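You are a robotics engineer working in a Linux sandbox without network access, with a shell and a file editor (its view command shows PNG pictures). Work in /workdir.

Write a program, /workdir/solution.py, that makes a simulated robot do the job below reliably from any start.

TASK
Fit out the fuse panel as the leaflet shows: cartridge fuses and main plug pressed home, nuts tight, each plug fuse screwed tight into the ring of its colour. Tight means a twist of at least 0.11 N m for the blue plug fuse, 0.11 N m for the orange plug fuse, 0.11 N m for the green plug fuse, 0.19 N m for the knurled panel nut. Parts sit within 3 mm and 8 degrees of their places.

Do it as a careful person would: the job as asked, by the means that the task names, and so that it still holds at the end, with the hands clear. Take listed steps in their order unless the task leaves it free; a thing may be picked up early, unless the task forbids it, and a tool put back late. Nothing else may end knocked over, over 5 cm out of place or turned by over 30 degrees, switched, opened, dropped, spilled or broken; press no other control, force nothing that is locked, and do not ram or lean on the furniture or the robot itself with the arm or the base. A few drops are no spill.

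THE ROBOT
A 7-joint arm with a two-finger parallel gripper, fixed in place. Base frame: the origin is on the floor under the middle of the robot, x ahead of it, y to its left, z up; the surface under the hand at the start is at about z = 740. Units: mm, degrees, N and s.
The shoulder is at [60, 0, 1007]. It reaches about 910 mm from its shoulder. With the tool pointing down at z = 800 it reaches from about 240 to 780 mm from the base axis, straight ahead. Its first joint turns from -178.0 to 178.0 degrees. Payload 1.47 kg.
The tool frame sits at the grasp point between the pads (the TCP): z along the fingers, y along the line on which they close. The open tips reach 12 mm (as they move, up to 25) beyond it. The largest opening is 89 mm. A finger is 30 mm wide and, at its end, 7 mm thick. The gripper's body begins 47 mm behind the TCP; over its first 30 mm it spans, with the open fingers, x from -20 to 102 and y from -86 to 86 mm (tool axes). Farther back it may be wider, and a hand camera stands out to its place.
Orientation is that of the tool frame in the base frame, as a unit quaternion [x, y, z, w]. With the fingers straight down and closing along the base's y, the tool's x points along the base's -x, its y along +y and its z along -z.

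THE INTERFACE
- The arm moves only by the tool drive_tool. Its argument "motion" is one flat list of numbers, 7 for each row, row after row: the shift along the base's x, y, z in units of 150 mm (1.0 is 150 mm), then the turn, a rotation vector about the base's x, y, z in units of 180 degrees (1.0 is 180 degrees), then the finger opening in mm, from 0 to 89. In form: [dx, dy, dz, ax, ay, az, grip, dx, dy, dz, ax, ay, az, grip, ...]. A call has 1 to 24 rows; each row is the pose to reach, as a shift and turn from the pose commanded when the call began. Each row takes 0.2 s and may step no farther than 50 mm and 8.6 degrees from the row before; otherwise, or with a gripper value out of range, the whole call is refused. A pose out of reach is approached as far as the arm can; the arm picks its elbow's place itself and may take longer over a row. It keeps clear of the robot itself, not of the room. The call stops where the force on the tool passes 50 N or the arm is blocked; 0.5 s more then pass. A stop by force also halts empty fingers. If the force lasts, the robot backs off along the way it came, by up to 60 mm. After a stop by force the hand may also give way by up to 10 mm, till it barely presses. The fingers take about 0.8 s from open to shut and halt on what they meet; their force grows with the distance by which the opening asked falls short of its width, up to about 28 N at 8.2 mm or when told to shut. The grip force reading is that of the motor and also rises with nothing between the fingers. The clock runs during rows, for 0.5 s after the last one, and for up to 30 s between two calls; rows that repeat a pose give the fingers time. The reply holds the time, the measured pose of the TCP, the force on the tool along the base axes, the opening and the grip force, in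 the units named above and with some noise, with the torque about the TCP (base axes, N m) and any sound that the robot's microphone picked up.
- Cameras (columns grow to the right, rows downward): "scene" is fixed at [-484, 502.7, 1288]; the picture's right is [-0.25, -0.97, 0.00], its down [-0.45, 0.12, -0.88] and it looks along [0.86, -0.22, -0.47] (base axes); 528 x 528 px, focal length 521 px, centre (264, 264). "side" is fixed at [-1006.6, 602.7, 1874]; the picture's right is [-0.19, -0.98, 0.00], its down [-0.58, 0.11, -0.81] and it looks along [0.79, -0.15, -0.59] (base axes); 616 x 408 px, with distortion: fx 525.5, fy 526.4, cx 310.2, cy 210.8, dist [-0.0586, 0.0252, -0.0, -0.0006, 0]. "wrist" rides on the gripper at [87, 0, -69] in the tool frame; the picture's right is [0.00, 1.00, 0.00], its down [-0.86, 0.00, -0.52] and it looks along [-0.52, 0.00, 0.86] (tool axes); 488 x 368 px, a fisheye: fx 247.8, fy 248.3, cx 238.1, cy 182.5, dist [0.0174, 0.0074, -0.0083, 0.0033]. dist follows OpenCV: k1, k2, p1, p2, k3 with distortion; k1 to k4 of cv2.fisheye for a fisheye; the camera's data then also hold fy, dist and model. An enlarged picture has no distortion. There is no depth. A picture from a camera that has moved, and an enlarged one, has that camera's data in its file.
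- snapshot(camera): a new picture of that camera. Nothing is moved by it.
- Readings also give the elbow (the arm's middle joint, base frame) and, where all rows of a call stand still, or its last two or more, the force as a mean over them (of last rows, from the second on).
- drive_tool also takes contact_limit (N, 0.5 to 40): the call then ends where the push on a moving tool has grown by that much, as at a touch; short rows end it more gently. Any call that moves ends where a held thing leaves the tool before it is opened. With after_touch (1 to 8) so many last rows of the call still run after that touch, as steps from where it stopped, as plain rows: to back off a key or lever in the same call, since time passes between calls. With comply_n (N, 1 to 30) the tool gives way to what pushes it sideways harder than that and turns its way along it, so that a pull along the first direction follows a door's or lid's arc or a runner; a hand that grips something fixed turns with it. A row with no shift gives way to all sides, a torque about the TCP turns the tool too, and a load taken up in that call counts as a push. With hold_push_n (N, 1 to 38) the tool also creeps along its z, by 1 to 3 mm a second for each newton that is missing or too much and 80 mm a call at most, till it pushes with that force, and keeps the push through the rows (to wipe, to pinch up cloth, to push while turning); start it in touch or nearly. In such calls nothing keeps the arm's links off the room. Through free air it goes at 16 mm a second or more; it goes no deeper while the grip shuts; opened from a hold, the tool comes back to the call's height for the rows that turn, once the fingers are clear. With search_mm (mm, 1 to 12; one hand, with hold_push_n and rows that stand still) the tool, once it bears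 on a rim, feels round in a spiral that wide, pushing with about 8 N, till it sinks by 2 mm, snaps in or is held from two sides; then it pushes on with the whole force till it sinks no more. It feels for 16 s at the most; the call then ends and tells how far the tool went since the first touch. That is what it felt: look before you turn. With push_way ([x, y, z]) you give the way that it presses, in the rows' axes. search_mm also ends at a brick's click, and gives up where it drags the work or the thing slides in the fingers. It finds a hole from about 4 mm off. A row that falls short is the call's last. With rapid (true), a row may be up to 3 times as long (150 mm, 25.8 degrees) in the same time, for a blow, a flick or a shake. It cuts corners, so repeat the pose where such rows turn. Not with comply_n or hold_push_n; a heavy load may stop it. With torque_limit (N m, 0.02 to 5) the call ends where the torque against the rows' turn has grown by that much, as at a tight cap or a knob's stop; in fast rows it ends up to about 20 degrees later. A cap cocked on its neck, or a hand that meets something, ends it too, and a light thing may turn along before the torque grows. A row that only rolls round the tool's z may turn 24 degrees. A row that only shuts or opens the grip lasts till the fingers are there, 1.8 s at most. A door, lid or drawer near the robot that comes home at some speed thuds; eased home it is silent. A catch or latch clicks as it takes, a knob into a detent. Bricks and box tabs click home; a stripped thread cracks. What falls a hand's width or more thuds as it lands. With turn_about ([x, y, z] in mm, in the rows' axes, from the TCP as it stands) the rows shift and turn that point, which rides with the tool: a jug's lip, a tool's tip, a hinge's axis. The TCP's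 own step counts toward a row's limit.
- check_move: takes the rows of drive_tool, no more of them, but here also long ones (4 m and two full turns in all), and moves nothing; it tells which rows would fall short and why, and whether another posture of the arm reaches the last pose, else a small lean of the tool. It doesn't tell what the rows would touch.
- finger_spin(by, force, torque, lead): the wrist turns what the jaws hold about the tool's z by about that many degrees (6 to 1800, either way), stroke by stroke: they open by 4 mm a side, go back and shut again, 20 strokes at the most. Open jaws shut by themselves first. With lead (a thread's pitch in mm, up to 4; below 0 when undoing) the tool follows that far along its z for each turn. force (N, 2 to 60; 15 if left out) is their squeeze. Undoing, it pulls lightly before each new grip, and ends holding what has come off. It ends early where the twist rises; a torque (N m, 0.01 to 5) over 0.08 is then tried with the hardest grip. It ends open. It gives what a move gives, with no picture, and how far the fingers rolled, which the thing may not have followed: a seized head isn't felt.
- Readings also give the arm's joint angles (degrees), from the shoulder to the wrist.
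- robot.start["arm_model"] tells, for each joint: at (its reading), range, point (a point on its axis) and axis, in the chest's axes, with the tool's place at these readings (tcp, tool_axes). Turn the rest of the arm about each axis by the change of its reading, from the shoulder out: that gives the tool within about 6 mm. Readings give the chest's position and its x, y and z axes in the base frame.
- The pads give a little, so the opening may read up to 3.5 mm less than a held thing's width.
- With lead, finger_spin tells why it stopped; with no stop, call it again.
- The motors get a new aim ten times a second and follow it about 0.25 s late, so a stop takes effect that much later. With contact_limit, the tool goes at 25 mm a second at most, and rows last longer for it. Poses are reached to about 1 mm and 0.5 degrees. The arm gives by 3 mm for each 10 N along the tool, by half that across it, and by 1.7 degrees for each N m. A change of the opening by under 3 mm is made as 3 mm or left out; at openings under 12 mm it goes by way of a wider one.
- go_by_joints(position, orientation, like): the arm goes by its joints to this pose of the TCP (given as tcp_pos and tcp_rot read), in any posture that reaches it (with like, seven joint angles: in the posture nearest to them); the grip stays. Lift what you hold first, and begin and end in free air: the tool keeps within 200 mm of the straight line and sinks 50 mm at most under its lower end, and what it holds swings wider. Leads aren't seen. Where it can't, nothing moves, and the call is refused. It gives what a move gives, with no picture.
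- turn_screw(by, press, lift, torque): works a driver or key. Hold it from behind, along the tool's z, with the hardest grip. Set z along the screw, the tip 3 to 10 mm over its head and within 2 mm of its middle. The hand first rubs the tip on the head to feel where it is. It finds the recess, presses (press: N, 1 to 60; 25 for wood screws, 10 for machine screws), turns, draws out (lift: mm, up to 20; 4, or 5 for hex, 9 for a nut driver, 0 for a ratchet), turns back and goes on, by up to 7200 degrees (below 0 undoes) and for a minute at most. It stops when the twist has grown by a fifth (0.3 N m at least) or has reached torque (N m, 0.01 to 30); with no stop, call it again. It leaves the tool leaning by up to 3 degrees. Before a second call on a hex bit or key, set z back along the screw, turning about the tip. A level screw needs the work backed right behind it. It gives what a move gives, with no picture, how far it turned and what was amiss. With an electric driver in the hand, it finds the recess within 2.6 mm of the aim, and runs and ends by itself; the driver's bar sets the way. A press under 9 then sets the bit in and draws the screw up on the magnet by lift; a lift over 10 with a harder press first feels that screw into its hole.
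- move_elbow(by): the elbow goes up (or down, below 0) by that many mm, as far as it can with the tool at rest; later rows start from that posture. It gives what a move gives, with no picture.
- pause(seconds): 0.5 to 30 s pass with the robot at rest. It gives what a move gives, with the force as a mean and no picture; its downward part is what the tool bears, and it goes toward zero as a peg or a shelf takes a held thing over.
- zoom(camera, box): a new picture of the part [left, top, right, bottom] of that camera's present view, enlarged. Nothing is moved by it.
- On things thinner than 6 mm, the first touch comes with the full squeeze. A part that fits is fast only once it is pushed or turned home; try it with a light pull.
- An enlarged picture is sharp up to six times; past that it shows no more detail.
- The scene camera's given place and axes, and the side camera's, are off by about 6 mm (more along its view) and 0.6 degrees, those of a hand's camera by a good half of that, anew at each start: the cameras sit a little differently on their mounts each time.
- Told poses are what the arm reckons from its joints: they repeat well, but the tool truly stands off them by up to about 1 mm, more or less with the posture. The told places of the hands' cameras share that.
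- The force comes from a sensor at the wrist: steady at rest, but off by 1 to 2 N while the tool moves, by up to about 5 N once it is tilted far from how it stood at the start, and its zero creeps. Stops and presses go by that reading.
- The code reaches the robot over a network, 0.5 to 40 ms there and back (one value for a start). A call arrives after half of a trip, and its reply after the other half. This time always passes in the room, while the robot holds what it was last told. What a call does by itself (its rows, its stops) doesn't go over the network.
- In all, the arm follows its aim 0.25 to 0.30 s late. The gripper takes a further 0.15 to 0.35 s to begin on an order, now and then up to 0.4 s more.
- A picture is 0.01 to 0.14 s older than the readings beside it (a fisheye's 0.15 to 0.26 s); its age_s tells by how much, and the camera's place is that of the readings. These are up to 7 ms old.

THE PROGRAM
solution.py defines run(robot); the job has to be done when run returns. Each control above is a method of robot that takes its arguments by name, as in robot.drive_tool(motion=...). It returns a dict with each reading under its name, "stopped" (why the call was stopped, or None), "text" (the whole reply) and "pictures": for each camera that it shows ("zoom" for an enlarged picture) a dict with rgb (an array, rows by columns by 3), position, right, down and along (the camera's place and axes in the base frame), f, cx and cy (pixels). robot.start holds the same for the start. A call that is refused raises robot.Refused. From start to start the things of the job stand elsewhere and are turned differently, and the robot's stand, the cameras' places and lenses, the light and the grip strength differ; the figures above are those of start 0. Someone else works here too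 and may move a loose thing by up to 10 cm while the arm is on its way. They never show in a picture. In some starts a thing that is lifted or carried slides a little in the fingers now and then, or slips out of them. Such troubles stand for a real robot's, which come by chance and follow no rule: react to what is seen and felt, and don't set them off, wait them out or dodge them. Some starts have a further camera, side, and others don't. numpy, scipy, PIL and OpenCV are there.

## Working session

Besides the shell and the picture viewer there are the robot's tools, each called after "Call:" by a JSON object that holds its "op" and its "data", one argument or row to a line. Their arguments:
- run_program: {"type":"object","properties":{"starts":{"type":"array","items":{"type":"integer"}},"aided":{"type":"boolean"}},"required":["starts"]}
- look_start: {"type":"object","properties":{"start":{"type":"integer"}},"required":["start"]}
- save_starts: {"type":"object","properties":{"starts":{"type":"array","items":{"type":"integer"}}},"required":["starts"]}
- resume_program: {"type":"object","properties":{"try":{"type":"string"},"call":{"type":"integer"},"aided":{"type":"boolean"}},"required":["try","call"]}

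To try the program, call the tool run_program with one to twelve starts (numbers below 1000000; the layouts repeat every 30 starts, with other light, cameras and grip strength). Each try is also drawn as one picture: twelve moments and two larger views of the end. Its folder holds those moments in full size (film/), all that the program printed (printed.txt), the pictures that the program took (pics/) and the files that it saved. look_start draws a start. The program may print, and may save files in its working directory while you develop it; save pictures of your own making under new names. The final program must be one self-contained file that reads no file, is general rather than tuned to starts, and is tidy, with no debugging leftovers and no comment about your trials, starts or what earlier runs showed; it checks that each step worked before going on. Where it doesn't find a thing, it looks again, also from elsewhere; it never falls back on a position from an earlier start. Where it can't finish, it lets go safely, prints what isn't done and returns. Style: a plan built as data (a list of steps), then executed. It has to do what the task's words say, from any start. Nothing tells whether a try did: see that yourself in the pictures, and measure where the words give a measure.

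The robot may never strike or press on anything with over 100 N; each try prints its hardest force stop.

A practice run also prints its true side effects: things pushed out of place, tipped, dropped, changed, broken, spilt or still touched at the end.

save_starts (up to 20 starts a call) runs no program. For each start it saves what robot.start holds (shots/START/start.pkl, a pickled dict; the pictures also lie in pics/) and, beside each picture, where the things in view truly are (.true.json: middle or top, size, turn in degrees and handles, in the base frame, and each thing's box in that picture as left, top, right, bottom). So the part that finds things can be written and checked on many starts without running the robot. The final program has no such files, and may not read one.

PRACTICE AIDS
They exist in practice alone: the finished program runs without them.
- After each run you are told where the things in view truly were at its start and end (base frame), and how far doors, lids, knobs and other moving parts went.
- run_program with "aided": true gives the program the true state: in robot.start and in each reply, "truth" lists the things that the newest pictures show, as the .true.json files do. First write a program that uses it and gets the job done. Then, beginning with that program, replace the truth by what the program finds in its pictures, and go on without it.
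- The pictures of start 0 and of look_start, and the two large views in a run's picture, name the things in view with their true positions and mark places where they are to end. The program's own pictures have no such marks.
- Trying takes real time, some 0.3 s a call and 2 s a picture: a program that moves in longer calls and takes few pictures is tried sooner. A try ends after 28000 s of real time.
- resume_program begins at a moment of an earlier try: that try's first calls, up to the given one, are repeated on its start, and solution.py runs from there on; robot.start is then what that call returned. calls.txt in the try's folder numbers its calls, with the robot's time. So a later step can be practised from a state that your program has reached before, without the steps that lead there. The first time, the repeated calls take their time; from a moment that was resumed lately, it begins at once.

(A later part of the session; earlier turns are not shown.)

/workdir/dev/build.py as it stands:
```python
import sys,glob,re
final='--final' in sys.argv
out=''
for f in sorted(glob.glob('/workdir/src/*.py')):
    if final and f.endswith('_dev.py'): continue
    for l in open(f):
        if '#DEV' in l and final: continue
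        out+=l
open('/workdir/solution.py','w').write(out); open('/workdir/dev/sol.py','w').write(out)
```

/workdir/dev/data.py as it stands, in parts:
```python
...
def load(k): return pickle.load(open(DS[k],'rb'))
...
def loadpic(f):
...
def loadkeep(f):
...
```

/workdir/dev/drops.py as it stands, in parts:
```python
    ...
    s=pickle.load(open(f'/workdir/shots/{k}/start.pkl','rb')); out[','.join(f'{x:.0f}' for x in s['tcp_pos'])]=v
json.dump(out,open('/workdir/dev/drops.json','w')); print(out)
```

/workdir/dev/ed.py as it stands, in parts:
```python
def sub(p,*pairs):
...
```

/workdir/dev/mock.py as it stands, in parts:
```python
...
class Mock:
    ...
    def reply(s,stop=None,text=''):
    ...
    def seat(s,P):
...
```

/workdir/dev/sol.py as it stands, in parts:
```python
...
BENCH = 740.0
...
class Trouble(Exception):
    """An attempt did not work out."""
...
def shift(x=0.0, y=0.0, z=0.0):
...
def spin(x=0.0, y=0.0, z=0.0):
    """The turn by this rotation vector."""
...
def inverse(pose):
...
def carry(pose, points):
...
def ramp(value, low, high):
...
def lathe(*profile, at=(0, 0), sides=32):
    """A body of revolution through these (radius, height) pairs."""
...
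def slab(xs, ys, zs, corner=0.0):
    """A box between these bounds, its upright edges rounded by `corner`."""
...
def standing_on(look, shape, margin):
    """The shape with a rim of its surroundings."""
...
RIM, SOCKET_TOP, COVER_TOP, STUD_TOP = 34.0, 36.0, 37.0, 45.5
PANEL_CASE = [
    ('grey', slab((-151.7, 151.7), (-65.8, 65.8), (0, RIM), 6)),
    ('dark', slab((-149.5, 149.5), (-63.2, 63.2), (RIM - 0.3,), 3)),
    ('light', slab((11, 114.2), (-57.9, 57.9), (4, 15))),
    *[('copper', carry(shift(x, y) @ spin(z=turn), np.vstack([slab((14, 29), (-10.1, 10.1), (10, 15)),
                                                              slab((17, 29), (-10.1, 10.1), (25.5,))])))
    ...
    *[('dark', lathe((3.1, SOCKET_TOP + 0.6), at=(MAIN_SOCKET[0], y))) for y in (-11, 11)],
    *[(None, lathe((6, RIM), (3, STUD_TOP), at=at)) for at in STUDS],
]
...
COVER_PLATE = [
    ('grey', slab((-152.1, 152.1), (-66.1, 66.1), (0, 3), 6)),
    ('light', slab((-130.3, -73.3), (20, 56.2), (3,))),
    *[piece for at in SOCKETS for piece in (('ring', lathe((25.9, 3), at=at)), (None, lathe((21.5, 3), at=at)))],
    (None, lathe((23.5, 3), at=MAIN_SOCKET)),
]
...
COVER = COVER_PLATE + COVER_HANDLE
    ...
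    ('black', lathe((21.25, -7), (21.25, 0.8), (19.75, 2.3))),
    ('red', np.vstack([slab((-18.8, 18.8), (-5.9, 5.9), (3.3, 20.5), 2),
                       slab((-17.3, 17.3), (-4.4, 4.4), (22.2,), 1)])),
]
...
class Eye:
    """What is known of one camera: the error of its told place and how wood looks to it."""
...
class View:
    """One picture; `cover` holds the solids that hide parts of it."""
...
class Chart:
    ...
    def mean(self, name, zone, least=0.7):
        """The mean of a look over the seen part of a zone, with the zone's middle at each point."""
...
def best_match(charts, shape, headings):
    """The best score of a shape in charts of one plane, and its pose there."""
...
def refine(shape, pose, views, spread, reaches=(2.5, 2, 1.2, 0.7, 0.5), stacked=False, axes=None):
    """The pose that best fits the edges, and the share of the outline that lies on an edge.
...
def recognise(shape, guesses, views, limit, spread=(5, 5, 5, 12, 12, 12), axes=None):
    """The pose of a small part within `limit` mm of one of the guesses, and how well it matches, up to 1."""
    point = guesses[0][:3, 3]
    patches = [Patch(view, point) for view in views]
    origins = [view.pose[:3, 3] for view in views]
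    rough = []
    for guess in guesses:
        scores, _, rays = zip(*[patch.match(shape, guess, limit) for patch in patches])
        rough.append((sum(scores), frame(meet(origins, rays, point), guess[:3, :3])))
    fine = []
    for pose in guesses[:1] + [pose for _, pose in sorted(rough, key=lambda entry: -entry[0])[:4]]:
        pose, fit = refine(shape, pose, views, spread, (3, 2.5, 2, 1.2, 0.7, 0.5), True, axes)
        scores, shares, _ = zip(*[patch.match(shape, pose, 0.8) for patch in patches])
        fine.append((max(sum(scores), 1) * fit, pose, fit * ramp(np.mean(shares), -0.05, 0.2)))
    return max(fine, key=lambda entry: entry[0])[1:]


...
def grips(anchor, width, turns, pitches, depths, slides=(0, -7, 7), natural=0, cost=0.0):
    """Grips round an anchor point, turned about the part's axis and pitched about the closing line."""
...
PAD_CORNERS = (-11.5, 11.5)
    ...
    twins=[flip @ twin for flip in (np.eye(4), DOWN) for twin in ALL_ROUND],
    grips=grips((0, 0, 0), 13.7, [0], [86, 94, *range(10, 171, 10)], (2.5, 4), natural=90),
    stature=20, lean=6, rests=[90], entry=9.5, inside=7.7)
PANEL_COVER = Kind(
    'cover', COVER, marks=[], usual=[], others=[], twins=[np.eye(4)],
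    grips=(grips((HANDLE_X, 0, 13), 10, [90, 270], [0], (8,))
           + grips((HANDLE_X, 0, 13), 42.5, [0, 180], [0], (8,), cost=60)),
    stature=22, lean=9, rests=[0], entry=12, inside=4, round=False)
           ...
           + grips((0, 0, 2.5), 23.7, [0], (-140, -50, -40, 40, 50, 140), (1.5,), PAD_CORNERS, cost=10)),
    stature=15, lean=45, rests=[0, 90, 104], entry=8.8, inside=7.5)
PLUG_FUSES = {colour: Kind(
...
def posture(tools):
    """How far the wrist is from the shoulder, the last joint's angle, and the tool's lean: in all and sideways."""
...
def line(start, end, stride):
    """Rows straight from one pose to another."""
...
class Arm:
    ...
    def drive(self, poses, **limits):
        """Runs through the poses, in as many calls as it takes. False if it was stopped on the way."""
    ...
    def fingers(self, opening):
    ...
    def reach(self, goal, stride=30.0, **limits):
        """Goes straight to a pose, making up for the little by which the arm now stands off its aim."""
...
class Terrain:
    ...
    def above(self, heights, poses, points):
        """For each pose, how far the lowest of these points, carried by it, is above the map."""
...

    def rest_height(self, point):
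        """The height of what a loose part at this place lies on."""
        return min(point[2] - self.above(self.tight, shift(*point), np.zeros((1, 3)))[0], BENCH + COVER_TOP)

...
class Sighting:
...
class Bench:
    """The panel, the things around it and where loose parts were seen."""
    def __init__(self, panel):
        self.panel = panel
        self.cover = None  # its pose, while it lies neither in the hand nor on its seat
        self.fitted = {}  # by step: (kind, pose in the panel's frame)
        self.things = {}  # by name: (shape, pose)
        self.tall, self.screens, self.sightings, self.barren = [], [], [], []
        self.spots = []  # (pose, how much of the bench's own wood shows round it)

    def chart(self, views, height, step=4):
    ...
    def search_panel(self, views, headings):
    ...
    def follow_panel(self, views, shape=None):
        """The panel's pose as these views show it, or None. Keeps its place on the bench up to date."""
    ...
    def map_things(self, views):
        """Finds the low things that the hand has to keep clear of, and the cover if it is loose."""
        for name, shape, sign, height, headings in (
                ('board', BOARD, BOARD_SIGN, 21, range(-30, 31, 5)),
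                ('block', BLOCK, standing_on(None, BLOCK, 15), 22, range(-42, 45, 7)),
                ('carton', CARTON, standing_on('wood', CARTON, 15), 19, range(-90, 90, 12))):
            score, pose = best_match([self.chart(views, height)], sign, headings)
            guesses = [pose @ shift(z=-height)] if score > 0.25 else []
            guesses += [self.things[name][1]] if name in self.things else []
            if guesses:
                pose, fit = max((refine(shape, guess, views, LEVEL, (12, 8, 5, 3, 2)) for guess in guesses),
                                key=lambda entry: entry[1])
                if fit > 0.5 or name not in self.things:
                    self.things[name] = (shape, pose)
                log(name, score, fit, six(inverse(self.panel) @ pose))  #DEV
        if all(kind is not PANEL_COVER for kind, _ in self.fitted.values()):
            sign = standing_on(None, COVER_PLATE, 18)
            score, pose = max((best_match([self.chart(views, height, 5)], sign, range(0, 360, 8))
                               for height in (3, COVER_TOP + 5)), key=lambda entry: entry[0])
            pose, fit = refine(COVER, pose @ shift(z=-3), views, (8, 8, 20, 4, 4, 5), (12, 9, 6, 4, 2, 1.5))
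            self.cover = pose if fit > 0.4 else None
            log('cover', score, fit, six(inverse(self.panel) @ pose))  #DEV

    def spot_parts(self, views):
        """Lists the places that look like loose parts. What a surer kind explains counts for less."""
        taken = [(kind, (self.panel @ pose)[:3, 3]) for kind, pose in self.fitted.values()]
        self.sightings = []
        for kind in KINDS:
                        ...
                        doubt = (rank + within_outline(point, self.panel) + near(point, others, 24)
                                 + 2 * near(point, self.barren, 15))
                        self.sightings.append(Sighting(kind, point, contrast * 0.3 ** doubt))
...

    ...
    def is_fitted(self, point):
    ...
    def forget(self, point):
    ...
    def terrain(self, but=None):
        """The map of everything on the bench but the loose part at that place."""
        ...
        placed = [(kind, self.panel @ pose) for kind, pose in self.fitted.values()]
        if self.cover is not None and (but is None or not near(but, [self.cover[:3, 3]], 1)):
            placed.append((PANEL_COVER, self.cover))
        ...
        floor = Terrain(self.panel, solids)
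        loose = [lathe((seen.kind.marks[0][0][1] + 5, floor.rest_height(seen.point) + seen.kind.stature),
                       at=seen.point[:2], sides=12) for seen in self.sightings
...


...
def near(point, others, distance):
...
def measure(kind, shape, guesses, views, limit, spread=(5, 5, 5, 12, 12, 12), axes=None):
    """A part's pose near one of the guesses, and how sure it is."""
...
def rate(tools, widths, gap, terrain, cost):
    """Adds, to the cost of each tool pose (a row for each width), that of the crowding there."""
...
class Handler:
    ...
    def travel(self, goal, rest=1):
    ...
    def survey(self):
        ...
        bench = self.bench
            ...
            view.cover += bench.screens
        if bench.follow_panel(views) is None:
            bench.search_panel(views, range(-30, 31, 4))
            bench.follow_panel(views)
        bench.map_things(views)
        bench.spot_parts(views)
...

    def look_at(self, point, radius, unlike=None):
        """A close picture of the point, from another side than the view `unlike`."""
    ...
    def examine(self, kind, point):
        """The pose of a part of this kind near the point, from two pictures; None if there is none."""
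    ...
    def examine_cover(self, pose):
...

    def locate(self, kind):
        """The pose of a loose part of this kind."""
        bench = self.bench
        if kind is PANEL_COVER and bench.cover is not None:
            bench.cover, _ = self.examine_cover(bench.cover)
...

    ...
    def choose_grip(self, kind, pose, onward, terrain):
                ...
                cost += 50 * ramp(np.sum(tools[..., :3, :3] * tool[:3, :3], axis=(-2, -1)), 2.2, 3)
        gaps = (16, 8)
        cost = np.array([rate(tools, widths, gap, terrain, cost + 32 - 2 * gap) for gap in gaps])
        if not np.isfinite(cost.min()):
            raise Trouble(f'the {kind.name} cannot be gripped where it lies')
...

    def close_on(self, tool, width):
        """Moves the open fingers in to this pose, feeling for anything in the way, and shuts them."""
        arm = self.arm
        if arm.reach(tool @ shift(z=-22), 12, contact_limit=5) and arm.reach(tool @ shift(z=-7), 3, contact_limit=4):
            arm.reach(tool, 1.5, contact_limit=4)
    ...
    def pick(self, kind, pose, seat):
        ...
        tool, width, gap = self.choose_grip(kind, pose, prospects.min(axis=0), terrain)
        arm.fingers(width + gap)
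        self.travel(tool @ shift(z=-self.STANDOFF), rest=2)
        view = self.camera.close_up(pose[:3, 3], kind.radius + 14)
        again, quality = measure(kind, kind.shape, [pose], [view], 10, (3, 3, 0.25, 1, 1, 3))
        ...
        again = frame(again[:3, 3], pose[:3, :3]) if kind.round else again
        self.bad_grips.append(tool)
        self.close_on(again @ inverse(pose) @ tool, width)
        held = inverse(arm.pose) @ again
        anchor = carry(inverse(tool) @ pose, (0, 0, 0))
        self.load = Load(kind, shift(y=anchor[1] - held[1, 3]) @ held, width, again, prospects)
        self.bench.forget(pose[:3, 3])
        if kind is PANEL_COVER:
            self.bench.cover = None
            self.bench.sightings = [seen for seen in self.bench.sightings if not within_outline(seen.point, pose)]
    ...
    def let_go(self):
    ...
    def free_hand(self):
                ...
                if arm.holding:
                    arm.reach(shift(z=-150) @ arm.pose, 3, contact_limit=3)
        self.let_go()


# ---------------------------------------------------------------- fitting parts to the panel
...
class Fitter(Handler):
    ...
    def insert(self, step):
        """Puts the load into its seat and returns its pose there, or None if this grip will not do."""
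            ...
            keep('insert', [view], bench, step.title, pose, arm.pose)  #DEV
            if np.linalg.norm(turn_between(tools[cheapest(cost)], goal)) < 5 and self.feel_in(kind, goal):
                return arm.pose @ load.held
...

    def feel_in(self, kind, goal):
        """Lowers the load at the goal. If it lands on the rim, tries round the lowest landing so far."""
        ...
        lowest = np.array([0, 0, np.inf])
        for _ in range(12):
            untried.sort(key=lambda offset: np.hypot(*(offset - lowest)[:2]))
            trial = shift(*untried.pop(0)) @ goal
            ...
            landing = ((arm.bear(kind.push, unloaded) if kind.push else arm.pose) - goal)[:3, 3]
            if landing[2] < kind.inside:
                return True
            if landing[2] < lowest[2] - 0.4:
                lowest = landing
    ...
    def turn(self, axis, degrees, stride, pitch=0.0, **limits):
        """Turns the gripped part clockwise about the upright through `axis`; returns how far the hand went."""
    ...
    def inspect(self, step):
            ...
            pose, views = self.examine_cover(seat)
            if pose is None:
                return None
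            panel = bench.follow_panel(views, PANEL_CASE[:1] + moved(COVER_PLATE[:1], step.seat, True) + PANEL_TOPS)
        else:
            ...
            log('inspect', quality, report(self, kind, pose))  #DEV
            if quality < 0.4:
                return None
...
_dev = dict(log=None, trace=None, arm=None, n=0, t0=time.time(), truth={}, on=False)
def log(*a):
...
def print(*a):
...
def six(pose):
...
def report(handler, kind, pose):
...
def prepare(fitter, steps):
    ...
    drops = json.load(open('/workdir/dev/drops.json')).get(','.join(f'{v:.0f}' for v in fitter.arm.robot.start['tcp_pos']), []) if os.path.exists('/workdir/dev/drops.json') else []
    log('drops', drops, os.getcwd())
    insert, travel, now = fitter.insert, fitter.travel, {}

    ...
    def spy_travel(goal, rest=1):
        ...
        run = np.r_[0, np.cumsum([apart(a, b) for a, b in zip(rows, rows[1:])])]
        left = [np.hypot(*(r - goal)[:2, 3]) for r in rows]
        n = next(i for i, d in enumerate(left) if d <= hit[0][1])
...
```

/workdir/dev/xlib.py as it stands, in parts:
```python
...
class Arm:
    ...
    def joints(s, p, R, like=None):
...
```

```bash
cd /workdir; cat dev/ed.py dev/drops.py; cat > /tmp/e1.py <<'E'
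import sys; sys.path.insert(0,'/workdir/dev')
from ed import sub
sub('c','''        fine.append((max(sum(scores), 1) * fit, pose, fit * ramp(np.mean(shares), -0.05, 0.2)))
''','''        colours = np.mean(shares) + 1.5 * max(0, fit - 0.5)  # a good outline makes up for colours lost in glare
        fine.append((max(sum(scores), 1) * fit, pose, fit * ramp(colours, -0.05, 0.2)))
''')
sub('b','''    ('red', np.vstack([slab((-18.8, 18.8), (-5.9, 5.9), (3.3, 20.5), 2),
                       slab((-17.3, 17.3), (-4.4, 4.4), (22.2,), 1)])),''','''    ('ruddy', np.vstack([slab((-18.8, 18.8), (-5.9, 5.9), (3.3, 20.5), 2),
                         slab((-17.3, 17.3), (-4.4, 4.4), (22.2,), 1)])),''',
'''    *[(None, lathe((6, RIM), (3, STUD_TOP), at=at)) for at in STUDS],''',
'''    *[(None, lathe((radius, RIM - 1), (radius, top), at=at))
      for at in STUDS for radius, top in ((6, RIM), (3.2, STUD_TOP))],''')
sub('d','''    grips=grips((0, 0, 0), 13.7, [0], [86, 94, *range(10, 171, 10)], (2.5, 4), natural=90),
''','''    grips=(grips((0, 0, 0), 13.7, [0], [86, 94, *range(10, 171, 10)], (2.5, 4), natural=90)
           + grips((0, 0, 0), 13.7, [0], (60, 70, 80, 88), (1.5,), (-26, -20, -14, 14, 20, 26), natural=90, cost=10)
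           + [grip for along in range(-20, 21, 5) for grip in
              grips((0, 0, along), 13.7, [0], range(20, 71, 10), (1.5,), PAD_CORNERS[:1], natural=90, cost=20)]),
''','''entry=8.8, inside=7.5)''','''entry=8.8, inside=8)''')
sub('f','''        self.tall, self.screens, self.sightings, self.barren = [], [], [], []
''','''        self.tall, self.screens, self.sightings, self.barren = [], [], [], []
        self.lost = []  # where parts have left the hand that are not yet found again
''',
'''        """Finds the low things that the hand has to keep clear of, and the cover if it is loose."""''','''        """Finds the low things that the hand has to keep clear of."""''',
'''        if all(kind is not PANEL_COVER for kind, _ in self.fitted.values()):
...
    def spot_parts''','''
    def find_cover(self, views):
        """Finds the loose cover, on the bench, on the case or leaning against it."""
        sign = standing_on(None, COVER_PLATE, 18)
        score, pose = max((best_match([self.chart(views, height, 5)], sign, range(0, 360, 8))
                           for height in (3, 22, COVER_TOP + 8)), key=lambda entry: entry[0])
        pose, fit = max((refine(COVER, pose @ spin(x=tilt) @ shift(z=-3), views, (8, 8, 20, 6, 6, 5),
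                                (12, 9, 6, 4, 2, 1.5)) for tilt in (0, -20, 20)), key=lambda entry: entry[1])
        self.cover = pose if fit > 0.4 else None
        log('cover', score, fit, six(inverse(self.panel) @ pose))  #DEV

    def spot_parts''',
'''                                 + 2 * near(point, self.barren, 15))''','''                                 + 2 * near(point, self.barren, 15) - 1.5 * near(point, self.lost, 70))''',
'''not near(but, [self.cover[:3, 3]], 1)):''','''not near(but, [self.cover[:3, 3]], 20)):''')
sub('g','''        if bench.follow_panel(views) is None:
...
        bench.map_things(views)
''','''        if all(kind is not PANEL_COVER for kind, _ in bench.fitted.values()):
            bench.find_cover(views)
        hidden = bench.cover is not None and bench.cover[2, 3] > BENCH + 10
        if not hidden and bench.follow_panel(views) is None:
            bench.search_panel(views, range(-30, 31, 4))
            bench.follow_panel(views)
        bench.map_things(views)
''',
'''    def locate(self, kind):
...
    # ---- taking hold
''','''    def likely_places(self, kind):
        """Where to look for a part: where it showed from afar, then where a close search of the panel finds it."""
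        bench = self.bench
        sightings = sorted((seen for seen in bench.sightings if seen.kind is kind), key=lambda seen: -seen.contrast)
        for seen in [seen for seen in sightings[:3] if seen.contrast > 0.4 * sightings[0].contrast]:
            yield np.r_[seen.point[:2], bench.terrain().rest_height(seen.point) + kind.stature / 2]
        fields = [bench.panel @ shift(x, 0, COVER_TOP + kind.stature / 3) for x in (-110, 0, 110)]
        for field in sorted(fields, key=lambda field: not near(field[:3, 3], bench.lost, 80)) if bench.lost else []:
            view = self.look_at(field[:3, 3], 90)
            found = [measure(kind, kind.shape, [shift(*point) @ turn for turn in kind.usual + kind.others], [view], 36)
                     for point in carry(field, slab((-27, 27), (-45, 0, 45), (0,)))]
            log('  combed', [(round(float(q), 2), *carry(inverse(bench.panel), p[:3, 3]).round().tolist()) for p, q in found])  #DEV
            for pose, quality in sorted(found, key=lambda entry: -entry[1])[:2]:
                if quality > 0.45 and not bench.is_fitted(pose[:3, 3]) and not near(pose[:3, 3], bench.barren, 8):
                    yield pose[:3, 3]

    def locate(self, kind):
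        """The pose of a loose part of this kind."""
        bench = self.bench
        if kind is PANEL_COVER:
            bench.cover = None if bench.cover is None else self.examine_cover(bench.cover)[0]
            if bench.cover is None:
                raise Trouble('the cover is not to be seen')
            return bench.cover
        for point in self.likely_places(kind):
            try:
                pose = self.examine(kind, point)
            except Trouble:
                if self.arm.reply['stopped']:
                    raise
                pose = None
            bench.sightings = [seen for seen in bench.sightings if seen.kind is not kind or not near(seen.point, [point], 5)]
            if pose is not None and not bench.is_fitted(pose[:3, 3]):
                bench.sightings.append(Sighting(kind, pose[:3, 3], 2.0))
                return pose
            bench.barren.append(point)
        raise Trouble(f'the {kind.name} is not where it was seen')

    # ---- taking hold
''',
'''        gaps = (16, 8)
        cost = np.array([rate(tools, widths, gap, terrain, cost + 32 - 2 * gap) for gap in gaps])
''','''        gaps, penalties = (16, 8, 5), (0, 16, 80)
        cost = np.array([rate(tools, widths, gap, terrain, cost + penalty) for gap, penalty in zip(gaps, penalties)])
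''',
'''        arm.fingers(width + gap)
        self.travel(tool @ shift(z=-self.STANDOFF), rest=2)
''','''        self.bad_grips.append(tool)
        arm.fingers(width + gap)
        self.travel(tool @ shift(z=-self.STANDOFF), rest=2)
''','''        self.bad_grips.append(tool)
        self.close_on(again''','''        self.close_on(again''',
'''                    arm.reach(shift(z=-150) @ arm.pose, 3, contact_limit=3)
        self.let_go()''','''                    arm.reach(shift(z=-150) @ arm.pose, 3, contact_limit=3)
        if self.load:
            self.bench.lost.append((arm.pose @ self.load.held)[:3, 3])
        self.let_go()''')
sub('h','''and self.feel_in(kind, goal):''','''and self.feel_in(step, goal):''',
'''    def feel_in(self, kind, goal):''','''    def thread_takes(self):
        """Starts the load on its thread and tries it with a light pull."""
        arm = self.arm
        self.turn(arm.pose @ self.load.held, 60, 12, torque_limit=0.1)
        before = arm.pose
        arm.reach(shift(z=3) @ before, 1.5)
        risen = (arm.pose - before)[2, 3]
        log('  pulled', risen, arm.force)  #DEV
        if risen < 1.2:
            arm.drive(line(arm.aim, arm.pose, 8))
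        return risen < 1.2 and arm.force[2] < 2

    def feel_in(self, step, goal):''',
'''        arm = self.arm
        grid =''','''        arm, kind = self.arm, step.kind
        grid =''','''        for _ in range(12):
            untried''','''        for _ in range(9):
            untried''',
'''            if landing[2] < kind.inside:
                return True
''','''            doubtful = (abs(landing[2] - kind.inside) < 1.5 and isinstance(step.fasten, Screw)
                        and posture(arm.pose)[2] < 7 and arm.joints[6] < 100)
            if self.thread_takes() if doubtful else landing[2] < kind.inside:
                return True
''',
'''            if pose is None:
                return None
            panel = bench.follow_panel(views, PANEL_CASE''','''            if pose is None or pose[2, 3] > seat[2, 3] + 5:
                return pose
            panel = bench.follow_panel(views, PANEL_CASE''',
'''            if quality < 0.4:''','''            if quality < 0.3:''',
'''        bench.forget(pose[:3, 3])
        bench.fitted''','''        bench.forget(pose[:3, 3])
        bench.lost.clear()
        bench.fitted''')
E
python3 /tmp/e1.py
```

```text
def sub(p,*pairs):
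    import glob
    p=glob.glob(f'/workdir/src/{p}_*.py')[0] if len(p)==1 else p
    s=open(p).read()
    for a,b in zip(pairs[::2],pairs[1::2]):
        if '...' in a and a not in s:
            h,t=a.split('...',1); i=s.index(h); j=s.index(t,i+len(h))+len(t); s=s[:i]+b+s[j:]
        else:
            assert s.count(a)==1,(p,s.count(a),a); s=s.replace(a,b)
    open(p,'w').write(s)
# drops.py '{"14":[["nut 1",40],...]}' : practice only; lets the dev build open its fingers this far (mm) before the seat
import sys,json,pickle,glob
D=json.loads(sys.argv[1]); out={}
for k,v in D.items():
    s=pickle.load(open(f'/workdir/shots/{k}/start.pkl','rb')); out[','.join(f'{x:.0f}' for x in s['tcp_pos'])]=v
json.dump(out,open('/workdir/dev/drops.json','w')); print(out)
```

```bash
cd /workdir; cat > /tmp/e1.py <<'E'
import sys; sys.path.insert(0,'/workdir/dev')
from ed import sub
sub('f',''' + 2 * near(point, self.barren, 15) - 1.5 * near(point, self.lost, 70))''',''' + 2 * near(point, self.barren, 15))''',
'''  # where parts have left the hand that are not yet found again''','''  # where a part has left the hand during the present step''')
sub('g','''    def likely_places(self, kind):
...
    def locate''','''    def comb(self, kind, field, terrain):
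        """Searches a part of the panel closely, since a part that lies there shows poorly from afar."""
        bench, view, found = self.bench, self.look_at(field[:3, 3], 90), []
        for point in carry(field, slab((-27, 27), (-45, 0, 45), (0,))):
            place = shift(*terrain.rest_point(point, kind))
            pose, quality = measure(kind, kind.shape, [place @ turn for turn in kind.usual + kind.others], [view], 36)
            log('  combed', quality, report(self, kind, pose))  #DEV
            if quality > 0.45 and not bench.is_fitted(pose[:3, 3]):
                found.append((quality, pose[:3, 3]))
        return [point for _, point in sorted(found, key=lambda entry: -entry[0])]

    def likely_places(self, kind):
        """Where to look for a part: first near where it was lost, then wherever else it may be."""
        bench, terrain = self.bench, self.bench.terrain()
        sightings = sorted((seen for seen in bench.sightings if seen.kind is kind), key=lambda seen: -seen.contrast)
        for close in (True, False):
            chosen = [seen for seen in sightings if near(seen.point, bench.lost, 80) == close][:3]
            yield from (terrain.rest_point(seen.point, kind) for seen in chosen
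                        if seen.contrast > 0.4 * chosen[0].contrast)
            for field in (bench.panel @ shift(x, 0, COVER_TOP) for x in (-110, 0, 110)):
                if near(field[:3, 3], bench.lost, 80) == close:
                    yield from (point for point in self.comb(kind, field, terrain) if not near(point, bench.barren, 4))

    def locate''')
sub('e','''    def rest_height(self, point):
...
    def room''','''    def rest_point(self, point, kind):
        """About where the middle of a loose part is, if it lies at this place."""
        floor = point[2] - self.above(self.tight, shift(*point), np.zeros((1, 3)))[0]
        return np.r_[point[:2], min(floor, BENCH + COVER_TOP) + kind.stature / 2]

    def room''')
sub('f','''floor.rest_height(seen.point) + seen.kind.stature),''','''floor.rest_point(seen.point, seen.kind)[2] + seen.kind.stature / 2),''')
sub('h','''        risen = (arm.pose - before)[2, 3]
...
    def feel_in''','''        taken = (arm.pose - before)[2, 3] < 1.5 and arm.force[2] < -2.5
        log('  pulled', (arm.pose - before)[2, 3], arm.force)  #DEV
        arm.drive(line(arm.aim, before, 8))
        return taken

    def feel_in''')
sub('z','''    log('drops', drops, os.getcwd())
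''','''    plan = json.load(open('/workdir/dev/drops.json')).get('*', {})
    rng = np.random.default_rng(int(fitter.arm.robot.start['pictures']['wrist']['rgb'].sum()) + plan.get('seed', 0))
    drops += [[title, rng.uniform(a, b)] for title, a, b in plan.get('drops', [])]
    if 'only' in plan: steps = [s for s in steps if s.title in plan['only']]
    if 'attempts' in plan: fitter.ATTEMPTS = plan['attempts']
    log('drops', drops, os.getcwd())
''','''left = [np.hypot(*(r - goal)[:2, 3]) for r in rows]''','''left = [np.hypot(*(r - goal)[:2, 3]) for r in rows]; hit[0][1] = min(hit[0][1], left[0] - 1)''')
E
python3 /tmp/e1.py; grep -n rest_height src/*.py; python3 dev/build.py; cat > dev/h5.py <<'E'
from mlib import *
# cover search on the saved surveys
for f in sorted(glob.glob('/workdir/runs/015_start1[5689]/k*_survey.pkl'))[:0]: pass
import json
for s,t in ((15,None),(18,None)):
    fs=sorted(glob.glob(f'/workdir/runs/015_start{s}/pics/*wrist.png'))[-5:]
    _,K=loadkeep(sorted(glob.glob(f'/workdir/runs/015_start{s}/k*_survey.pkl'))[0])
    ps=[loadpic(f) for f in fs]; eye=S.Eye(ps[0]); eye.fix=K['fix']; eye.wood=K['wood']
    views=[S.View(p,eye) for p in ps]; b=S.Bench(K['panel']); S._dev['say']=True
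    t0=time.time(); b.find_cover(views); print(time.time()-t0, b.cover is not None and S.carry(b.cover,(0,0,11.3)))
E
cd dev; python3 h5.py; grep -c . ../runs/015_start15/calls.txt; python3 mock.py 0 | tail -3
```

```text
cover 0.36 0.79 [ -1.78 -29.46  40.69   9.82  -0.16  -0.41]
3.7343711853027344 [439.74 470.42 791.67]
cover 0.41 0.76 [-0.87 -8.   44.94  9.87 -0.3  -0.12]
3.641833543777466 [525.75 485.9  796.82]
207
done: plug fuse 4
done: main plug
start 0 robot 877 calls 459 pics 92 cpu 26
```

```bash
cd /workdir; echo '{"*": {"drops": [["cartridge fuse 1", 0, 65], ["cartridge fuse 2", 0, 65]], "only": ["cartridge fuse 1", "cartridge fuse 2"], "attempts": 4}}' > dev/drops.json; python3 dev/build.py
```

```text
(no output)
```

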